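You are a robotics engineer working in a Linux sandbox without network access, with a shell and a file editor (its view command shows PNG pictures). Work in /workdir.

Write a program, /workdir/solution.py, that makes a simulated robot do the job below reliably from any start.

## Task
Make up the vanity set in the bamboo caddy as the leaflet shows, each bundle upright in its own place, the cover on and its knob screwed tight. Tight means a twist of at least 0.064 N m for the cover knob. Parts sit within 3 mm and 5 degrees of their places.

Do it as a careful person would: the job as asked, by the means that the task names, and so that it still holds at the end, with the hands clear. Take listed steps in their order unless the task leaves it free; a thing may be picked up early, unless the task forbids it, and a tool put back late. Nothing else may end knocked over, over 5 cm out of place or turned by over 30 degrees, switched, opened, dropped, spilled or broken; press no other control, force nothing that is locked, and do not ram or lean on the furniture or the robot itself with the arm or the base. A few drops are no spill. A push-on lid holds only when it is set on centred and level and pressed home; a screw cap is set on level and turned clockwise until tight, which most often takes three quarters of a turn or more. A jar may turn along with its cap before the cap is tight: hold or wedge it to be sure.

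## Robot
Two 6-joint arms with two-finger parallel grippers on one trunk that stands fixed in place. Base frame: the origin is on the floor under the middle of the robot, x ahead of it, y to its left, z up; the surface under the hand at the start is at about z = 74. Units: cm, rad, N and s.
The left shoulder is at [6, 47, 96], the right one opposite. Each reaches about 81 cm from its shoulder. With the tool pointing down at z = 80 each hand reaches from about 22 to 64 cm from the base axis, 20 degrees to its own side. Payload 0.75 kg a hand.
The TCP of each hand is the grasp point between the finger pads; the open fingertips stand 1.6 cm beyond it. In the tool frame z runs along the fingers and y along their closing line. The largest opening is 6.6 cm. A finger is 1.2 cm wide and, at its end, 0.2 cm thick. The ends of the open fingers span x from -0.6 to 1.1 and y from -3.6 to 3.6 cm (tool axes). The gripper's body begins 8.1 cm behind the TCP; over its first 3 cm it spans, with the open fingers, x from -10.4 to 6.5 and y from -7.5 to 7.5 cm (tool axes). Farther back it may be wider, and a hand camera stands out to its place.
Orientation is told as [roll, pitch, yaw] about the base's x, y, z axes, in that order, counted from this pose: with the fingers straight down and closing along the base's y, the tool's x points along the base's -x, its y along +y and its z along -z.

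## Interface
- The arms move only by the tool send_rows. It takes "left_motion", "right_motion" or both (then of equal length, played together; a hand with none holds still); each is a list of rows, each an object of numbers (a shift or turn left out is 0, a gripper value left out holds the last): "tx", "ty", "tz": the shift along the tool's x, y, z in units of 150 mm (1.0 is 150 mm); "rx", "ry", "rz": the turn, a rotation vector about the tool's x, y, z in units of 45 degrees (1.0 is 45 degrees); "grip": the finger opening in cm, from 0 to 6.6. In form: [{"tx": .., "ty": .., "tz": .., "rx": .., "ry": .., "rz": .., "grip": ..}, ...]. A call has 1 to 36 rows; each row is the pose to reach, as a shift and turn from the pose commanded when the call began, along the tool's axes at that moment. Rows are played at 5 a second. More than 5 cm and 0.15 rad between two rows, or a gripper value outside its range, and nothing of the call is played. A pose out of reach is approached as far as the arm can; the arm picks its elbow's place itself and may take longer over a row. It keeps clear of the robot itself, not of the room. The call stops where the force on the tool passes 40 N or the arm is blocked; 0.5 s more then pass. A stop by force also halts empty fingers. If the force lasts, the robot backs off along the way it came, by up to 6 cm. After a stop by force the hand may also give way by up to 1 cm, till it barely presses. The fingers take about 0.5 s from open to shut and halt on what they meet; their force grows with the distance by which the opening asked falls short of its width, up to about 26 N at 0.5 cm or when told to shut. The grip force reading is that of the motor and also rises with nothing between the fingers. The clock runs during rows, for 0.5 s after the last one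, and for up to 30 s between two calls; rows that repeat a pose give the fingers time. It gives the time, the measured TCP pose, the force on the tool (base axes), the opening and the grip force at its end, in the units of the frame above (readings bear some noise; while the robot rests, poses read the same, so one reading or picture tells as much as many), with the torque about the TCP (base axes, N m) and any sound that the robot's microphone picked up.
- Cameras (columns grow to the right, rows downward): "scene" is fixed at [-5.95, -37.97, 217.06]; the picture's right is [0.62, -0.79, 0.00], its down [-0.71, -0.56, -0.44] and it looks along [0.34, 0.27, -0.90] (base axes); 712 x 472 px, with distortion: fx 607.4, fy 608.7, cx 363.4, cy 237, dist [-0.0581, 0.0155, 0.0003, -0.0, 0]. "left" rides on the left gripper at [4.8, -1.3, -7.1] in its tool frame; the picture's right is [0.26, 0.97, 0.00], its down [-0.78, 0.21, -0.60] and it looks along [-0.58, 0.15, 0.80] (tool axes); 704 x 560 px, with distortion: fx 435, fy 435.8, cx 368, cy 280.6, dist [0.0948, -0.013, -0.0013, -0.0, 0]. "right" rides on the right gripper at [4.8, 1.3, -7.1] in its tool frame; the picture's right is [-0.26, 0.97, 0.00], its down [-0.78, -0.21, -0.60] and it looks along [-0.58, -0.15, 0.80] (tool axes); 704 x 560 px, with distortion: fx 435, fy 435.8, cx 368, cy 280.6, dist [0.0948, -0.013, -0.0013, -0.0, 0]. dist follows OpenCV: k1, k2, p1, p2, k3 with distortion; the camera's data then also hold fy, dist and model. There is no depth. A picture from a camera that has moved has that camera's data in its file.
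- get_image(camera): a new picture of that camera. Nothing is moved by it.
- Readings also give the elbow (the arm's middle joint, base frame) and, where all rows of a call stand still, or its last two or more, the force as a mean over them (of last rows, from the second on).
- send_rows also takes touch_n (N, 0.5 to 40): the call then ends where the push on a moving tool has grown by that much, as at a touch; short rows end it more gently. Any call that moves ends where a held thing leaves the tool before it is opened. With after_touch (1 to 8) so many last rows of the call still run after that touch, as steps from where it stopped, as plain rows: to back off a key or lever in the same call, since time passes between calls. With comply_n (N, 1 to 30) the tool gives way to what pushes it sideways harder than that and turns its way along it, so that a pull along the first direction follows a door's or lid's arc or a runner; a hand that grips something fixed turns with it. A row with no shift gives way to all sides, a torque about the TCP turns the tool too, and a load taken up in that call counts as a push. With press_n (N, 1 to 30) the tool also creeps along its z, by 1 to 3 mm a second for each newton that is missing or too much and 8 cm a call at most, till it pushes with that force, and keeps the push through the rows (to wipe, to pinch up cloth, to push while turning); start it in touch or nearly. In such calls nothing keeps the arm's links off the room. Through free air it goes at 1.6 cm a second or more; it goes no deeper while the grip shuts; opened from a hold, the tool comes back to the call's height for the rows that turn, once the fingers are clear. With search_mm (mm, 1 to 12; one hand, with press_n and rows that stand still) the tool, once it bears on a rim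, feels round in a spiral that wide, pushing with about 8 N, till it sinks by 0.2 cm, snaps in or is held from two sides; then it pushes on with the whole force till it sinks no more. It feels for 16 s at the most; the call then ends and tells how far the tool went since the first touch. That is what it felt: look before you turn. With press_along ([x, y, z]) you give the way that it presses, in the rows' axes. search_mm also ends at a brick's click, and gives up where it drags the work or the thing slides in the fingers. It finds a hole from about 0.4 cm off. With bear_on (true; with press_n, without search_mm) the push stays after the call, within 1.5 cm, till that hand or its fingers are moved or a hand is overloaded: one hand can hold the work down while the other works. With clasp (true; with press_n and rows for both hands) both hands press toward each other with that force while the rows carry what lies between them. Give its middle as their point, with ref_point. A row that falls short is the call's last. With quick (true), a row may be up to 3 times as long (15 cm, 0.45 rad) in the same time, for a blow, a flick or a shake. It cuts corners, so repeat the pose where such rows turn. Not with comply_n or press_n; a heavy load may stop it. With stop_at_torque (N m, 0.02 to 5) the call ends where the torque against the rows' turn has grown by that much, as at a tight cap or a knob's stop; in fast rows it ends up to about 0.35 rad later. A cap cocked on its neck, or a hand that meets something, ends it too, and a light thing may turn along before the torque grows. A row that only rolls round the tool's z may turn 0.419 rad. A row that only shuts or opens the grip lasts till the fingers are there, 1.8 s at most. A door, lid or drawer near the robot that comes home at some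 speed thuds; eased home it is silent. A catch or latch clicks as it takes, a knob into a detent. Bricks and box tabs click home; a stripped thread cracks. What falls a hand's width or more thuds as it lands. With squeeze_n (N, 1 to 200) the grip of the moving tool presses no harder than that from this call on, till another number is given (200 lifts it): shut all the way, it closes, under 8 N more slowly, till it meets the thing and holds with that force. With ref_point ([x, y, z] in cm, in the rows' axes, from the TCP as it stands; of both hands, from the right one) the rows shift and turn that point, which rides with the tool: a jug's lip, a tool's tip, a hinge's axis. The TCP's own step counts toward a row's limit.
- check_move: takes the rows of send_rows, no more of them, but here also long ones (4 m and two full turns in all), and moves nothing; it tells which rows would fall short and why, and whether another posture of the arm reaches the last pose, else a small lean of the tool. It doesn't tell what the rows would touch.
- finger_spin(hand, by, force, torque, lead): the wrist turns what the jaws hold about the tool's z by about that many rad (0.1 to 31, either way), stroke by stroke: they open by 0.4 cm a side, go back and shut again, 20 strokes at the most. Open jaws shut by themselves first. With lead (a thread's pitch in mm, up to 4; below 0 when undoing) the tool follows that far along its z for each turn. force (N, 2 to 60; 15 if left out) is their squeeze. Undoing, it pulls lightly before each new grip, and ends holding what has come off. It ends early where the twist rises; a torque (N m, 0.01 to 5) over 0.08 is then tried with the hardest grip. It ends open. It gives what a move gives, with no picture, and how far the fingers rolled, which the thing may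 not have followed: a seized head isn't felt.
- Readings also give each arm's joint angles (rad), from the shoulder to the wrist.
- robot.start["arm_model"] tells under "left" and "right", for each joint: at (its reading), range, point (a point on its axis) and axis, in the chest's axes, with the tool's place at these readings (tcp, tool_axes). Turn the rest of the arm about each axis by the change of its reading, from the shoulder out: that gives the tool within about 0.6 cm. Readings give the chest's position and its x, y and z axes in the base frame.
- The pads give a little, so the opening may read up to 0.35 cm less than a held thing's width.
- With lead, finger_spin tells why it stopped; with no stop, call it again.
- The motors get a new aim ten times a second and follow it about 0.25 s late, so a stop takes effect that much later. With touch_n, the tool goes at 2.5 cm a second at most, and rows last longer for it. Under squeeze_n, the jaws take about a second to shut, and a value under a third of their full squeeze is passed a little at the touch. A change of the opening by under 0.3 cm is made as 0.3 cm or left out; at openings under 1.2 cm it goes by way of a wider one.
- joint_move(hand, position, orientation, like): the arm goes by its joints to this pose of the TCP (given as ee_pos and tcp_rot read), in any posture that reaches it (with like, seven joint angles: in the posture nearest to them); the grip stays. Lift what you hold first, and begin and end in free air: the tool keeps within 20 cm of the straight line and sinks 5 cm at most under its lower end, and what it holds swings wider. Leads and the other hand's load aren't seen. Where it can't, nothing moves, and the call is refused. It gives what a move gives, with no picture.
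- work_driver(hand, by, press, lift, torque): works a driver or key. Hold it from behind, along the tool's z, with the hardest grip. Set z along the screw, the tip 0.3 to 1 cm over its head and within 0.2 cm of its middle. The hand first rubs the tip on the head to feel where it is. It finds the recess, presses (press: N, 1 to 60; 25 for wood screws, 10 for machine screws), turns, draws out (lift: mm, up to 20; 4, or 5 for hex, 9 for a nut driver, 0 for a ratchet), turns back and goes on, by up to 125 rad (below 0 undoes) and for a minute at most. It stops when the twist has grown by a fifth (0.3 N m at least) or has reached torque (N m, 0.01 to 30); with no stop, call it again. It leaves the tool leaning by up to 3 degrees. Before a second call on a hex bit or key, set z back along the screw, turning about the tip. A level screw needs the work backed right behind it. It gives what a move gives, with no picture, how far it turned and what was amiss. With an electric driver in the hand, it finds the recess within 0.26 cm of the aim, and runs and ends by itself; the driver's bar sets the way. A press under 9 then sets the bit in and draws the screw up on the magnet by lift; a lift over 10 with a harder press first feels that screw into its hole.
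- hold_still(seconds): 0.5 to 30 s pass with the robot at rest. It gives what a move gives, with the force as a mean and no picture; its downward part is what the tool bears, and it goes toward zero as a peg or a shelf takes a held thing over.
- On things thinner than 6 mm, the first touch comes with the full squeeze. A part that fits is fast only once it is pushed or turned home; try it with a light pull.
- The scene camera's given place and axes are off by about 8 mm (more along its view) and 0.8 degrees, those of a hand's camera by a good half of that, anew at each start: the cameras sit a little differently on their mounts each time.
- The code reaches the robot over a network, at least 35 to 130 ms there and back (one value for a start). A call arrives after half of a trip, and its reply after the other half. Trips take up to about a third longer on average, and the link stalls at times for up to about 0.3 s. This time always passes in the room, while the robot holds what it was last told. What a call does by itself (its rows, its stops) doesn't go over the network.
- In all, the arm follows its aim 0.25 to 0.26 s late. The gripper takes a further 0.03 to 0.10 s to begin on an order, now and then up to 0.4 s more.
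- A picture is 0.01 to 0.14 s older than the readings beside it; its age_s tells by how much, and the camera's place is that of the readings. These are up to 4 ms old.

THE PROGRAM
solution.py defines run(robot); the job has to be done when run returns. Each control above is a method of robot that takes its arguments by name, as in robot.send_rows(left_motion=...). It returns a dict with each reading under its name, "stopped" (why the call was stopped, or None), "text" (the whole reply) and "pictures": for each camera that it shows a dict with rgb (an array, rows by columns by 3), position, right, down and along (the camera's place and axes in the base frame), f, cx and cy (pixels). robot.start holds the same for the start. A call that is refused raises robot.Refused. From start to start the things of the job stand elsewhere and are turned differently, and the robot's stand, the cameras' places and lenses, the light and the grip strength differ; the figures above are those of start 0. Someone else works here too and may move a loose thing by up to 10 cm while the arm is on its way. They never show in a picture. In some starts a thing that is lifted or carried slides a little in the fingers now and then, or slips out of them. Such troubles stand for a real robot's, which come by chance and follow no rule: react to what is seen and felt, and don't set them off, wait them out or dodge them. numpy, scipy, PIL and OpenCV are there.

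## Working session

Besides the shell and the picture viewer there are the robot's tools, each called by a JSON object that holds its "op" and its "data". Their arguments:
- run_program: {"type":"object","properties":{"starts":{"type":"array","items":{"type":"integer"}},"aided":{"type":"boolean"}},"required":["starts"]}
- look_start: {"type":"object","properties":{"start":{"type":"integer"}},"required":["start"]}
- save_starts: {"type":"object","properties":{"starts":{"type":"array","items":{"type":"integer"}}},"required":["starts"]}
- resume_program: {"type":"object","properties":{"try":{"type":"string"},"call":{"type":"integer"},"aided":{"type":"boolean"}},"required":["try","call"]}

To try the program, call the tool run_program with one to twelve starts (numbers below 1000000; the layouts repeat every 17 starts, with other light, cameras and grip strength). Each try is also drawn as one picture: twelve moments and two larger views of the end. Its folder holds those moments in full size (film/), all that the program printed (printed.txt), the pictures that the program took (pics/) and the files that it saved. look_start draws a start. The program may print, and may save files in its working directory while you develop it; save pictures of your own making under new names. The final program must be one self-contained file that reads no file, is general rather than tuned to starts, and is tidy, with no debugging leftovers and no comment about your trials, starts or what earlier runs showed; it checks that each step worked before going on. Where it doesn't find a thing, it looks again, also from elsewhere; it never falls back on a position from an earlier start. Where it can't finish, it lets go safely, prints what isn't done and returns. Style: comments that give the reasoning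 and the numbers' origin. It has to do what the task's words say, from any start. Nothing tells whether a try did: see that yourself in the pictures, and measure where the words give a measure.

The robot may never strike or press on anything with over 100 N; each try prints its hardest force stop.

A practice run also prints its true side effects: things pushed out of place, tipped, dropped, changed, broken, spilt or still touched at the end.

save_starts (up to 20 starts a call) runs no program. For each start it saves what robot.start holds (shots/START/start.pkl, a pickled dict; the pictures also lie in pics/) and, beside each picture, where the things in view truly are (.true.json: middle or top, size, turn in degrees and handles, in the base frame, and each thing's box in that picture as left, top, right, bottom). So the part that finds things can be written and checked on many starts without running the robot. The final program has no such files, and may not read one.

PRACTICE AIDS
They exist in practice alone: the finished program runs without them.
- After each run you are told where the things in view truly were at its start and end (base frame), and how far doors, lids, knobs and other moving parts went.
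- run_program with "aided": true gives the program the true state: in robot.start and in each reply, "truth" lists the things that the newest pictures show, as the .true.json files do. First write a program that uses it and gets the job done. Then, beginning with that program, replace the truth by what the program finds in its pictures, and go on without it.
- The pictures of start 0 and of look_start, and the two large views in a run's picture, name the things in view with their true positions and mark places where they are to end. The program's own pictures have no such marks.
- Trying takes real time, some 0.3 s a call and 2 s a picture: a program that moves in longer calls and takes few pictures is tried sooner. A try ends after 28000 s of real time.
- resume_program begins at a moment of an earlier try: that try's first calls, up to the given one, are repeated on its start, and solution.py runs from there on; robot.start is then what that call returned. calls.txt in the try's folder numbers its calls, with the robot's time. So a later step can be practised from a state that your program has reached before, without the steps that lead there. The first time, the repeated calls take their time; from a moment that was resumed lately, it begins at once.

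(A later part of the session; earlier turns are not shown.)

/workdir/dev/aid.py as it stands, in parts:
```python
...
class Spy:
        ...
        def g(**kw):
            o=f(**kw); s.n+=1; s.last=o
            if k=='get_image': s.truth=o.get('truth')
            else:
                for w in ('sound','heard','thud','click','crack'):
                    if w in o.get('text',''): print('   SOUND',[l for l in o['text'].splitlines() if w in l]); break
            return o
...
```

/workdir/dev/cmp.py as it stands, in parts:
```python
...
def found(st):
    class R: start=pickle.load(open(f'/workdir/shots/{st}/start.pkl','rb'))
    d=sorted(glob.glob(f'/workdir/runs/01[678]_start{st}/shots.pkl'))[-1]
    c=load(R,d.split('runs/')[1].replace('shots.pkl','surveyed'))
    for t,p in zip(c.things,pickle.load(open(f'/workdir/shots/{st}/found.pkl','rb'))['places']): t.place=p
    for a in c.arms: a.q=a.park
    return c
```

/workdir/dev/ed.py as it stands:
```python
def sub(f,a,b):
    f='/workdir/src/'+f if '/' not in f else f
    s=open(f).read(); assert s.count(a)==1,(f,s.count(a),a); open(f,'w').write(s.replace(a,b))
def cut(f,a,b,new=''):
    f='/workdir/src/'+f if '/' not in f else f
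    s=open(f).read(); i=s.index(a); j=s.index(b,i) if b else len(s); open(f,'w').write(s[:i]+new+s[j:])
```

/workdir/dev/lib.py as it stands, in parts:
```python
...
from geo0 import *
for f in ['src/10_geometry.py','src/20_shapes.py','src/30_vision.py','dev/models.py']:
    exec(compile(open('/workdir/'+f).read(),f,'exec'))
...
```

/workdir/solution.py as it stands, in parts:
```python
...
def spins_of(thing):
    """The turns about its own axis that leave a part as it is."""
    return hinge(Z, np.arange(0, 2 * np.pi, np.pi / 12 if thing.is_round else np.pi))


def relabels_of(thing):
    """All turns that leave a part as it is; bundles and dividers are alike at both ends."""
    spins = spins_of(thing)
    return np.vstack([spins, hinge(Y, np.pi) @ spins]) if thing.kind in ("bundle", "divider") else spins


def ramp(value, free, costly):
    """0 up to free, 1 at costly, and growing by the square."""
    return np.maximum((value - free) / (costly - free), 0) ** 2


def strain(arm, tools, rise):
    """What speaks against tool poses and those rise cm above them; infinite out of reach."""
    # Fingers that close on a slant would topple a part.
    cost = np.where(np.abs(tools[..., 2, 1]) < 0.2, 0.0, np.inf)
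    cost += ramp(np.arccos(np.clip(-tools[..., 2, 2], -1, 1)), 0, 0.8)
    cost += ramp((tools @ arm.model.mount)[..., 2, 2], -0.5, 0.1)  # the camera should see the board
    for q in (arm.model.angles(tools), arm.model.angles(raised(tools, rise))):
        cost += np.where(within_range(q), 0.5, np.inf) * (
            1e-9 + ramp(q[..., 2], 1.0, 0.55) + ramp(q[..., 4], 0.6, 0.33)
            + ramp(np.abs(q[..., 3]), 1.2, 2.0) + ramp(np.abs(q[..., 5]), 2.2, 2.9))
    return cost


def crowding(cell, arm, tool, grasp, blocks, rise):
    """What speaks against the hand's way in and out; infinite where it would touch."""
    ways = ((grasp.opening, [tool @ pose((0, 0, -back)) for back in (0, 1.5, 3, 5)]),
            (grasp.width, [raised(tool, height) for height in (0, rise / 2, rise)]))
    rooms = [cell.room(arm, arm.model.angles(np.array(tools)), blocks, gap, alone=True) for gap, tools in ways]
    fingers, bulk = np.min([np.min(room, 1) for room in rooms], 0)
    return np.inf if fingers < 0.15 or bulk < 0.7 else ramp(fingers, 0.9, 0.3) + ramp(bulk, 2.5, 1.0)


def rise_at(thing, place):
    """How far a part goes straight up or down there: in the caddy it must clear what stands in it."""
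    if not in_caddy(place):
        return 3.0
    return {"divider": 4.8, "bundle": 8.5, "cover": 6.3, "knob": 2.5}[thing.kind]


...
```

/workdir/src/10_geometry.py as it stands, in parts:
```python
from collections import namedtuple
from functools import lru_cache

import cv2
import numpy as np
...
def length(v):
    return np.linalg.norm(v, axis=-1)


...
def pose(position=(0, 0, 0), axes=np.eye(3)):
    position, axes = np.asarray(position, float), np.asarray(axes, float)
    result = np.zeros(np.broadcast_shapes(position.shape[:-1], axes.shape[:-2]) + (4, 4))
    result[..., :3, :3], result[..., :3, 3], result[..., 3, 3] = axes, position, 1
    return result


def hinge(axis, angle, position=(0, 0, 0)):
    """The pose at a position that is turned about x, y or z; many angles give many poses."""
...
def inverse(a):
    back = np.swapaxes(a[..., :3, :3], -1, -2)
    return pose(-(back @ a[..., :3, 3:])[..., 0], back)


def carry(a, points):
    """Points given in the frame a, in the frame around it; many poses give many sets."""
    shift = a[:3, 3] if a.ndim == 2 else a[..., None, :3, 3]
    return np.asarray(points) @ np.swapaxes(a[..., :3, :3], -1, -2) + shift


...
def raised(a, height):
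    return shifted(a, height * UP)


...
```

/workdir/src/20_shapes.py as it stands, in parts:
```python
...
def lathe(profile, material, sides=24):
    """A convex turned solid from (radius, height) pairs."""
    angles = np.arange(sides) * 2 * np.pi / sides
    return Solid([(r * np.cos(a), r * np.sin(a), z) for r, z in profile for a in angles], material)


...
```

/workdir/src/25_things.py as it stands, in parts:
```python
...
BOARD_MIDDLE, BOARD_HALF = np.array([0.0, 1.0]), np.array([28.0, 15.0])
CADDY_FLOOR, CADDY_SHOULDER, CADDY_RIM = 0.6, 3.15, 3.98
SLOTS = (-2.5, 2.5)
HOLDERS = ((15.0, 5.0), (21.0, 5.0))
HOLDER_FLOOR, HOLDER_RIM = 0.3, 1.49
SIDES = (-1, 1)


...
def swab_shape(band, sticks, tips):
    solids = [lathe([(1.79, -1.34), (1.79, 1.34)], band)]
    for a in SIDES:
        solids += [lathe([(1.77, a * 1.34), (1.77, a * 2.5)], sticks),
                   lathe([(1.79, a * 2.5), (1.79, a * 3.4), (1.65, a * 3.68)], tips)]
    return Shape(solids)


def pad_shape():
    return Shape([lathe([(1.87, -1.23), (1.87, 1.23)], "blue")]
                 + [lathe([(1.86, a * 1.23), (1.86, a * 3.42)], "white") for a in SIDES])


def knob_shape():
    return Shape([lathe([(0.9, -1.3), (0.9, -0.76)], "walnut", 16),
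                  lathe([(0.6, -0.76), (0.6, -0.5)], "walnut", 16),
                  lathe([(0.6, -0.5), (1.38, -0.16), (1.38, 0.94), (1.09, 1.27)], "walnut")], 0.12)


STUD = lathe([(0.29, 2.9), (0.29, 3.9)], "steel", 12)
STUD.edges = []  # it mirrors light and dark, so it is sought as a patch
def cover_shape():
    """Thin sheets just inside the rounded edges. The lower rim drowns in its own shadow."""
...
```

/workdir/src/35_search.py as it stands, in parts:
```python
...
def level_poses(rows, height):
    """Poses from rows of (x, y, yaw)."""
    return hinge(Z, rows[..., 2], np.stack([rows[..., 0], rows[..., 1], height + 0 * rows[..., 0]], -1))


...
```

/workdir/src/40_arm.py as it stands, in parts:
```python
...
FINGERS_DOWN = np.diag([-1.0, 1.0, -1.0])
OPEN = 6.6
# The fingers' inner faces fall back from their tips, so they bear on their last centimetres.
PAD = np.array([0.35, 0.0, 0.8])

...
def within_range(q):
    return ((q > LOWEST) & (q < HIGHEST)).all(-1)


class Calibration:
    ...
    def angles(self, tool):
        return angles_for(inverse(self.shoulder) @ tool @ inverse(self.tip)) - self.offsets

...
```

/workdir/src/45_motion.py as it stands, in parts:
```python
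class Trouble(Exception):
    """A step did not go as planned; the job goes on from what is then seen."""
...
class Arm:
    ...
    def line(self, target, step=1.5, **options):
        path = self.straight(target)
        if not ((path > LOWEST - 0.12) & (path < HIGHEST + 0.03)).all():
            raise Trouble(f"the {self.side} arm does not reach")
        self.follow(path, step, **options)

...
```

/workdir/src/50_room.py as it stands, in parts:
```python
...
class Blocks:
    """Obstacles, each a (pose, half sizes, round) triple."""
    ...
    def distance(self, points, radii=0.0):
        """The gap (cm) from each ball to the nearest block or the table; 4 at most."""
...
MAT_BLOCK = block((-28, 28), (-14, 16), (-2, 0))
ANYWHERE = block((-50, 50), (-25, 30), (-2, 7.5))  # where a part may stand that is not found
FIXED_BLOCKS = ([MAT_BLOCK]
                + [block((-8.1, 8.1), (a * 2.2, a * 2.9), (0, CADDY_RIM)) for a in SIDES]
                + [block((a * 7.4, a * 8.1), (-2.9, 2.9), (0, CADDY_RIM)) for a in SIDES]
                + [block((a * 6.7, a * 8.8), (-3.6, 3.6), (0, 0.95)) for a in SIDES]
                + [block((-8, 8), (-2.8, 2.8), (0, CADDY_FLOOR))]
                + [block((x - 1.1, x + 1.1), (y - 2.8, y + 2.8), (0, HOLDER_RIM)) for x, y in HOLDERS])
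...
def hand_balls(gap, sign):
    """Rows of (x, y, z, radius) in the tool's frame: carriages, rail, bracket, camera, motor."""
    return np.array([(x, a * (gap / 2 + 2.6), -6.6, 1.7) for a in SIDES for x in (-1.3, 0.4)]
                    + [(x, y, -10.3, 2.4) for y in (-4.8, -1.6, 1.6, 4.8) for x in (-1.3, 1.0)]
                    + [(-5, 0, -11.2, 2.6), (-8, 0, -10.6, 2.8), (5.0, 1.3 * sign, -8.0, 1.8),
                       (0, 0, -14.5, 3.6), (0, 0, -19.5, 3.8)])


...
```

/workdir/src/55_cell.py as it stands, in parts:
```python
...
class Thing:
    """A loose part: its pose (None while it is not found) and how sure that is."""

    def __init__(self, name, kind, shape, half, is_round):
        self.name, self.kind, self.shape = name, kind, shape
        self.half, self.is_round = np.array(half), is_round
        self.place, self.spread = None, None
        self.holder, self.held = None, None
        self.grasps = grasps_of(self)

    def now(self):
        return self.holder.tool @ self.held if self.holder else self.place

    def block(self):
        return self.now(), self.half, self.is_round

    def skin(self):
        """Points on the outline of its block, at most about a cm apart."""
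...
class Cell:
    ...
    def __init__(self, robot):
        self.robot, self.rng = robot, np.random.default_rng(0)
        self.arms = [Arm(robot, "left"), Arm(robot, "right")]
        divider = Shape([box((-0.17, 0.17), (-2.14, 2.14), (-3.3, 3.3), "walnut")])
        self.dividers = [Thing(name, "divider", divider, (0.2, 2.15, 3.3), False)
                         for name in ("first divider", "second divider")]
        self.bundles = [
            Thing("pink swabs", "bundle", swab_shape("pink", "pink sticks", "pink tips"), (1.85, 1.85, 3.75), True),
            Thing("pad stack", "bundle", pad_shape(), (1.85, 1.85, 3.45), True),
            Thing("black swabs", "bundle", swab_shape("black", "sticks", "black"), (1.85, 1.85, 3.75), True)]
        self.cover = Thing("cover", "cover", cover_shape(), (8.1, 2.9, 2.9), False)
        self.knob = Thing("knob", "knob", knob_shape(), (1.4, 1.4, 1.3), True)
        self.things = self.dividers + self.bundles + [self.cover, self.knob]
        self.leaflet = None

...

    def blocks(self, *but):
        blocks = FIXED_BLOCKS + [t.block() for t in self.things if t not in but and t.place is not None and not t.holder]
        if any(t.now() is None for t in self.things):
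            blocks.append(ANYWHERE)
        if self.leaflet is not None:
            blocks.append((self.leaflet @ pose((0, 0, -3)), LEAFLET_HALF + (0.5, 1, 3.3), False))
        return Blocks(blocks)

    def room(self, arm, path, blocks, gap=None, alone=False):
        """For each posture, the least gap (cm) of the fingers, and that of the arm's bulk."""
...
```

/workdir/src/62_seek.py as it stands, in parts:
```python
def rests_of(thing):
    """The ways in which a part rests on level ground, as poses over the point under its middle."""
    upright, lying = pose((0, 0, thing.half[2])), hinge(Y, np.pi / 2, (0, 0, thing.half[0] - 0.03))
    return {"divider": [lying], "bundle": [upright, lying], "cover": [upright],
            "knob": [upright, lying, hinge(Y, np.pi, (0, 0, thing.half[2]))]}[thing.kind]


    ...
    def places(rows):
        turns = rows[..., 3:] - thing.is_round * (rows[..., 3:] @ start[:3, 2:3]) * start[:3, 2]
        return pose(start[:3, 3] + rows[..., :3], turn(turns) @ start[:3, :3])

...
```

```bash
cd /workdir; cat > src/70_plan.py <<'E'


# ---------------------------------------------------------------------------
# Choosing an arm and a grasp that serve both where a part is and where it goes.
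# ---------------------------------------------------------------------------

# tool is its pose in the part's frame, and pad the point of the tool that bears on the part.
Grasp = namedtuple("Grasp", "tool pad width opening cost")
Move = namedtuple("Move", "arm grasp start end final cost")
STOP_COST = 2.0  # of setting a part down on the way: as much as two grasps that lean by 45 degrees
HOVER = 7.5      # cm before a grasp, from where the camera sees the whole part


def grasps_of(thing):
    """Grasps by the part's upper end, its +z. The fingers close along its y; the hand may lean about that line."""
    top, leans = thing.half[2], [0, 10, 20, 30, 38, 45, 52, 60]
    # Each hold: the height on the part, the point of the tool, leans, width, opening, cost.
    holds = {
        "divider": [(top - 1.8, PAD, leans, 4.3, 5.8, 0), (top - 1.2, PAD, leans, 4.3, 5.8, 0.4)],
        "bundle": [(top - 2.0, PAD, leans, 3.7, 5.6, 0), (top - 1.2, PAD, leans, 3.7, 5.6, 0.5),
                   (0, PAD, [75, 90], 3.7, 5.6, 0.3)],
        "cover": [(top - 2.0, PAD, leans, 5.8, OPEN, 0), (top - 1.2, PAD, leans, 5.8, OPEN, 0.5)],
        "knob": [(0.4, PAD, leans, 2.75, 4.6, 0), (0.4, TIP, range(0, 181, 15), 2.75, 4.6, 0.6)],
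    }[thing.kind]
    spins = [0] * len(holds)
    if thing.kind == "cover":
        # Its walls fix the hand's heading. Its stud does not, so by that it is reached farther out.
        spins += list(np.arange(12) * np.pi / 12)
        holds += [(top + 0.68, TIP, [20, 35, 50], STUD_WIDTH, 3.0, 1.0)] * 12
    grasps = [Grasp(hinge(Z, spin) @ hinge(Y, np.radians(lean), (0, 0, height)) @ pose(axes=FINGERS_DOWN)
                    @ hinge(Z, roll) @ pose(-pad), pad, *rest)
              for spin, (height, pad, leans, *rest) in zip(spins, holds) for lean in leans for roll in (0, np.pi)]
    itself, balls = Blocks([(pose((0, 0, 50)), thing.half, thing.is_round)]), hand_balls(3, 0)
    return [g for g in grasps if itself.distance(carry(raised(g.tool, 50), balls[:, :3]), balls[:, 3]).min() > 0.3]


def spins_of(thing):
    """The turns about its own axis that leave a part as it is."""
    return hinge(Z, np.arange(0, 2 * np.pi, np.pi / 12 if thing.is_round else np.pi))


def relabels_of(thing):
    """All turns that leave a part as it is; bundles and dividers are alike at both ends."""
    spins = spins_of(thing)
    return np.vstack([spins, hinge(Y, np.pi) @ spins]) if thing.kind in ("bundle", "divider") else spins


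def ramp(value, free, costly):
    """0 up to free, 1 at costly, and growing by the square."""
    return np.maximum((value - free) / (costly - free), 0) ** 2


def cramp(q):
    """What speaks against postures: near its ends and its singular poses the arm aims badly."""
    return np.where(within_range(q), 0, np.inf) + (
        ramp(q[..., 2], 1.0, 0.6) + ramp(q[..., 4], 0.6, 0.33)
        + ramp(np.abs(q[..., 3]), 1.2, 2.0) + ramp(np.abs(q[..., 5]), 2.2, 2.9))


def strain(arm, tools, rise):
    """What speaks against tool poses and those rise cm above them; infinite out of reach."""
    lean, slant = np.arccos(np.clip(-tools[..., 2, 2], -1, 1)), np.abs(tools[..., 2, 1])
    cost, fair = np.full(lean.shape, np.inf), (lean < 1.15) & (slant < 0.55)
    tools = tools[fair]
    cost[fair] = (ramp(lean[fair], 0, 0.8) + ramp(slant[fair], 0, 0.3)
                  + ramp((tools @ arm.model.mount)[..., 2, 2], -0.5, 0.1)  # the camera should see the board
                  + sum(cramp(arm.model.angles(raised(tools, height))) for height in (0, rise)) / 2)
    return cost


def crowding(cell, arm, tool, grasp, blocks, rise):
    """What speaks against the hand's way in and out; infinite where it would touch."""
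    ways = ((grasp.opening, [tool @ pose((0, 0, -back)) for back in (0, 1.5, 3, 5, HOVER)]),
            (grasp.width, [raised(tool, height) for height in (0, rise / 2, rise)]))
    fingers = bulk = np.inf
    for gap, tools in ways:
        path = arm.model.angles(np.array(tools))
        if not within_range(path).all():
            return np.inf
        fingers, bulk = np.minimum((fingers, bulk), np.min(cell.room(arm, path, blocks, gap, alone=True), 1))
    return np.inf if fingers < 0.15 or bulk < 0.7 else ramp(fingers, 0.9, 0.3) + ramp(bulk, 2.5, 1.0)


def rise_at(thing, place):
    """How far a part goes straight up or down there: in the caddy it must clear what stands in it."""
    if not in_caddy(place):
        return 3.0
    return {"divider": 4.8, "bundle": 8.5, "cover": 6.3, "knob": 2.5}[thing.kind]


def in_caddy(place):
    return abs(place[0, 3]) < 8 and abs(place[1, 3]) < 3


class Site:
    """A place of a part under its labels, with what each arm and grasp cost there.

    Crowding is slow to work out, so it is added only where a plan relies on it.
    """

    def __init__(self, cell, thing, places, grasps, blocks):
        self.cell, self.places, self.grasps, self.blocks = cell, places, grasps, blocks
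        self.rise = rise_at(thing, places[0])
        tools = places[:, None] @ np.array([grasp.tool for grasp in grasps])
        self.costs = np.stack([strain(arm, tools, self.rise) for arm in cell.arms], 1)
        self.exact = np.isinf(self.costs)

    def firm(self, arm, grasp):
        """Make the least cost of an arm and a grasp exact; gives the part's pose for it, and that cost."""
        costs, exact = self.costs[:, arm, grasp], self.exact[:, arm, grasp]
        while not exact[label := costs.argmin()]:
            tool = self.places[label] @ self.grasps[grasp].tool
            costs[label] += crowding(self.cell, self.cell.arms[arm], tool, self.grasps[grasp], self.blocks, self.rise)
            exact[label] = True
        return self.places[label], costs[label]


def free_spots(cell, thing):
    """Poses in which a part can be set down on the way: on the mat, or a divider in a holder."""
    others = [t.place[:3, 3] for t in cell.things if t is not thing and t.place is not None]
    if thing.kind == "divider":
        return [home for home in HOLDER_PLACES if all(length(home[:3, 3] - other) > 2 for other in others)]
    blocks, spots = cell.blocks(thing, mat=False), []
    for rest in rests_of(thing)[:2]:
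        yaws = [0] if thing.is_round and rest[2, 2] > 0.5 else np.arange(0, 2 * np.pi, np.pi / 6)
        for row in product(range(-24, 25, 6), (-10, -7.5, -3, 2, 7.5, 11), yaws[:12 if thing.kind == "knob" else 6]):
            place = level_poses(np.array(row), 0) @ rest
            rim = carry(place, thing.skin()) * (1, 1, 0) + (0, 0, 0.8)
            if (np.abs(rim[:, :2] - BOARD_MIDDLE) < BOARD_HALF - 1).all() and blocks.distance(rim).min() > 1.6:
                spots.append(place)
    return spots


def cheapest(first, stops, tolls, goal, grasp_costs, count):
    """The cheapest chain of so many stops: its cost, and [(arm, grasp, where to)] with -1 for the goal."""
    carrying, trail = first + grasp_costs, []
    for _ in range(count):
        arriving = (carrying + stops).reshape(len(stops), -1)
        leaving = (arriving.min(1) + tolls)[:, None, None] + stops
        trail.append((arriving.argmin(1), leaving.argmin(0).ravel()))
        carrying = leaving.min(0) + grasp_costs
    total = carrying + goal
    legs = [(total.argmin(), -1)]
    for arrivals, origins in reversed(trail):
        stop = origins[legs[0][0]]
        legs.insert(0, (arrivals[stop], stop))
    return total.min(), [(*divmod(choice, len(grasp_costs)), stop) for choice, stop in legs]


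def plan(cell, thing, direct=True):
    """The first move of the cheapest way to a part's goal, from where it lies or as it is held."""
    grasps, blocks, labels = thing.grasps, cell.blocks(thing), relabels_of(thing)
    if thing.holder:
        grasps = [thing.grasp._replace(tool=inverse(thing.held))] + grasps
    grasp_costs = np.array([grasp.cost for grasp in grasps])
    goal = Site(cell, thing, thing.goal @ spins_of(thing), grasps, blocks)
    goal.costs[..., [grasp.width == STUD_WIDTH for grasp in grasps]] = np.inf  # too loose a hold to press with
    start = Site(cell, thing, thing.now() @ labels, grasps, blocks)
    if thing.holder:
        start.costs[:], start.exact[:] = np.inf, True
        start.costs[0, cell.arms.index(thing.holder), 0] = 0
    best, stops, least, tolls = None, [], None, None
    for count in range(not direct, 3):
        if best and best.cost < count * STOP_COST + 0.5:
            break
        if count and not stops:
            stops = [Site(cell, thing, spot @ labels, grasps, blocks) for spot in free_spots(cell, thing)]
            if not stops:
                break
            least = np.array([stop.costs.min(0) for stop in stops])
            # Short ways are better, and a lying part may roll.
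            tolls = np.array([STOP_COST + 0.01 * length(stop.places[0, :3, 3] - thing.now()[:3, 3])
                              + 0.5 * (stop.places[0, 2, 2] < 0.5) for stop in stops])
        while True:
            cost, legs = cheapest(start.costs.min(0), least, tolls, goal.costs.min(0), grasp_costs, count)
            if cost >= (best.cost if best else np.inf):
                break
            sites = [start] + [stops[stop] for *_, stop in legs[:-1]] + [goal]
            before = sum(site.exact.sum() for site in sites)
            ends = [[site.firm(arm, grasp) for site in sites[i:i + 2]] for i, (arm, grasp, _) in enumerate(legs)]
            for *_, stop in legs[:-1]:
                least[stop] = stops[stop].costs.min(0)
            if sum(site.exact.sum() for site in sites) == before:
                best = Move(cell.arms[legs[0][0]], grasps[legs[0][1]], ends[0][0][0], ends[0][1][0], count == 0, cost)
                break
    if best is None:
        raise Trouble(f"no arm can bring the {thing.name} to its place")
    return best
E
PYTHONPATH=dev python3 - <<'E'
from ed import *
sub('70_plan.py','''gives the part's pose for it, and that cost."""''','''gives the part's pose for it."""''')
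sub('70_plan.py','return self.places[label], costs[label]','return self.places[label]')
sub('70_plan.py','ends[0][0][0], ends[0][1][0], count','*ends[0], count')
sub('10_geometry.py','from functools import lru_cache\n','from functools import lru_cache\nfrom itertools import product\n')
sub('40_arm.py','PAD = np.array([0.35, 0.0, 0.8])','PAD, TIP = np.array([0.35, 0.0, 0.8]), np.array([0.35, 0.0, 1.4])')
sub('25_things.py','''STUD = lathe([(0.29, 2.9), (0.29, 3.9)], "steel", 12)''','''STUD_WIDTH = 0.58
STUD = lathe([(STUD_WIDTH / 2, 2.9), (STUD_WIDTH / 2, 3.9)], "steel", 12)''')
sub('25_things.py','''SIDES = (-1, 1)
''','''HOLDER_PLACES = [pose((x, y, HOLDER_FLOOR + 3.3)) for x, y in HOLDERS]
SIDES = (-1, 1)
''')
sub('50_room.py','''([MAT_BLOCK]
                + [block((-8.1''','''([block((-8.1''')
sub('55_cell.py','''    def blocks(self, *but):
        blocks = FIXED_BLOCKS + [t.block() for t in self.things if t not in but and t.place is not None and not t.holder]
''','''    def blocks(self, but=None, mat=True):
        blocks = FIXED_BLOCKS + [MAT_BLOCK] * mat
        blocks += [t.block() for t in self.things if t is not but and t.place is not None and not t.holder]
''')
sub('55_cell.py','''    def __init__(self, name, kind, shape, half, is_round):
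        self.name, self.kind, self.shape = name, kind, shape
        self.half, self.is_round = np.array(half), is_round
        self.place, self.spread = None, None
        self.holder, self.held = None, None
''','''    def __init__(self, name, kind, shape, half, x, foot):
        self.name, self.kind, self.shape = name, kind, shape
        self.half, self.is_round = np.array(half), kind in ("bundle", "knob")
        self.goal = pose((x, 0, foot + half[2]))
        self.place, self.spread, self.last = None, None, None
        self.holder, self.held, self.grasp = None, None, None
''')
cut('55_cell.py','        self.dividers = [','        self.things =','''        self.dividers = [Thing(name, "divider", divider, (0.2, 2.15, 3.3), x, CADDY_FLOOR)
                         for name, x in zip(("left divider", "right divider"), SLOTS)]
        # The leaflet shows the bundles in this order from the left, each in the middle of its third.
        self.bundles = [Thing(name, "bundle", shape, (1.85, 1.85, half), x, CADDY_FLOOR) for name, shape, half, x in (
            ("pink swabs", swab_shape("pink", "pink sticks", "pink tips"), 3.75, -5),
            ("pad stack", pad_shape(), 3.45, 0),
            ("black swabs", swab_shape("black", "sticks", "black"), 3.75, 5))]
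        self.cover = Thing("cover", "cover", cover_shape(), (8.1, 2.9, 2.9), 0, CADDY_SHOULDER)
        self.knob = Thing("knob", "knob", knob_shape(), (1.4, 1.4, 1.3), 0, CADDY_SHOULDER + 5.85)
''')
E
cat > dev/plan_test.py <<'E'
import sys,time; sys.path.insert(0,'/workdir/dev')
from cmp import *
def desc(m):
    out=f'{m.arm.side[0]}{m.cost:.1f}'+('S' if m.grasp.width<1 else '')
    for P in (m.start@m.grasp.tool,m.end@m.grasp.tool):
        out+=f" {np.degrees(np.arccos(-P[2,2])):.0f}{'u' if P[2,0]>0 else 'd'}"
    return out+('' if m.final else ' @%.0f,%.0f%s>'%(*m.end[:2,3],'L' if abs(m.end[2,2])<.5 else ''))
for st in map(int,sys.argv[1:]):
    c=found(st); t0=time.time(); s=f'{st:2d}'
    for t in c.things:
        s+=' | '
        for k in range(4):
            try: m=plan(c,t)
            except Trouble: s+='NONE'; break
            s+=desc(m); t.place=m.end
            if m.final: break
        t.place=t.goal
    print(s,'[%.0fs]'%(time.time()-t0),flush=True)
E
export OMP_NUM_THREADS=1 OPENBLAS_NUM_THREADS=1; python3 dev/plan_test.py 0 1 2 3 4 5 6 7 8 > /tmp/o1 2>&1 & python3 dev/plan_test.py 9 10 11 12 13 14 15 16 > /tmp/o2 2>&1; wait; cat /tmp/o1 /tmp/o2
```

```text
 0 | r0.5 10d 10d | r0.2 0d 0d | l0.4 20d 20d | r8.1 9u 0u @18,-3L>r4.2 45u 45d | r0.0 0d 0d | r0.7 20u 20u | l1.0 30d 30d [5s]
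 1 | r2.3 38u 38u | r1.3 30u 30u | l0.4 20d 20d | l7.1 45d 45u @-18,11>l1.8 30d 30d | r0.9 30d 30d | r6.8S 35d 35d @-6,-10>l1.0 30u 30u | r1.2 30d 30d [1s]
 2 | r1.5 30u 30u | r0.9 20u 20u | l1.0 30d 30d | l3.9 38d 38d | r1.6 38u 38u | l8.0S 50u 50u @-18,-3>l2.1 45u 45u | r0.5 20d 20d [1s]
 3 | r1.1 20u 20u | r0.6 10u 10u | l0.0 0d 0d | l0.5 10d 10d | l1.1 20d 20d | l1.9 30d 30d | r0.4 20d 20d [0s]
 4 | r0.5 10d 10d | r0.2 0d 0d | l0.6 20d 20d | l2.8 30d 30d | r0.0 0d 0d | r4.7S 35d 35d @12,-10>r0.1 10d 10d | r0.1 0u 0d [1s]
 5 | r2.0 38u 38u | r1.3 30u 30u | l0.0 0d 0d | l0.3 10d 10d | l0.6 20d 20d | l1.1 30d 30d | l0.2 10u 10u [0s]
 6 | r1.3 30u 30u | r0.7 10u 10u | l2.4 38d 52u | r6.8 52u 52u @0,-8>l0.4 10d 10d | l0.8 20d 20d | l3.8S 20d 20d @-12,11>l0.2 10u 10u | r0.5 20d 20d [1s]
 7 | r0.5 10d 10d | r0.2 0d 0d | r0.3 10u 10u | r0.5 10d 10d | r0.0 0d 0d | r2.0 38u 38u | r0.0 0u 0d [0s]
 8 | l2.1 38u 38u | r2.6 38u 38u | l2.5 38d 52u | l4.3 38d 52u @-24,11>l0.1 0d 0d | l0.1 10d 10d | r2.9 19d 20d @6,-10>l0.0 0d 0d | r2.1 38d 38d [2s]
 9 | r1.2 20u 20u | r0.6 10u 10u | l1.1 30u 30u | l4.0 30d 30d @-6,-8>r0.9 20d 20d | l2.6 10d 10d @-6,-10>r0.2 10d 10d | r5.2S 35d 35d @-6,-10>r0.6 20u 20u | r0.4 20d 20d [2s]
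10 | r0.6 10u 10u | r0.3 0d 0d | l2.2 38d 52u | l3.1 20d 20d @-6,-8>r0.3 10d 10d | r1.2 30d 30d | r0.9 30u 30u | r0.1 10d 10d [1s]
11 | r1.4 30u 30u | r0.8 20u 20u | l0.0 0d 0d | r1.5 30d 30d | r0.3 10u 10u | l0.1 10d 10d | r0.6 20d 20d [0s]
12 | r1.6 30u 30u | r0.9 20u 20u | l2.2 38d 52u | l9.5 60u 60u @-12,-8>r1.7 30d 30d | r0.3 10u 10u | r7.0S 50u 50u @6,-10>r0.9 30u 30u | r1.1 30d 30d [1s]
13 | r1.7 30u 30u | r0.9 20d 20d | l0.0 0u 0d | l0.1 0u 0d | l0.1 10d 10d | r1.0 30d 30d | l0.1 10d 10d [1s]
14 | l1.5 30u 30u | r1.0 20u 20u | l0.0 0u 0d | NONE | l0.1 0d 0d | l0.1 10u 10u | r1.0 30d 30d [2s]
15 | r1.3 30d 30d | r0.8 10d 10d | l0.0 0d 0d | l0.3 10d 10d | r0.1 10d 10d | l0.7 20d 20d | r0.5 20d 20d [0s]
16 | r0.7 10u 10u | r0.3 0d 0d | l0.1 10u 10u | l0.7 20d 20d | r1.0 30d 30d | r4.8S 35d 35d @0,-10>r0.2 10d 10d | l9.2 45d 45u @-12,-10L>l2.8 30d 60u [16s]
```

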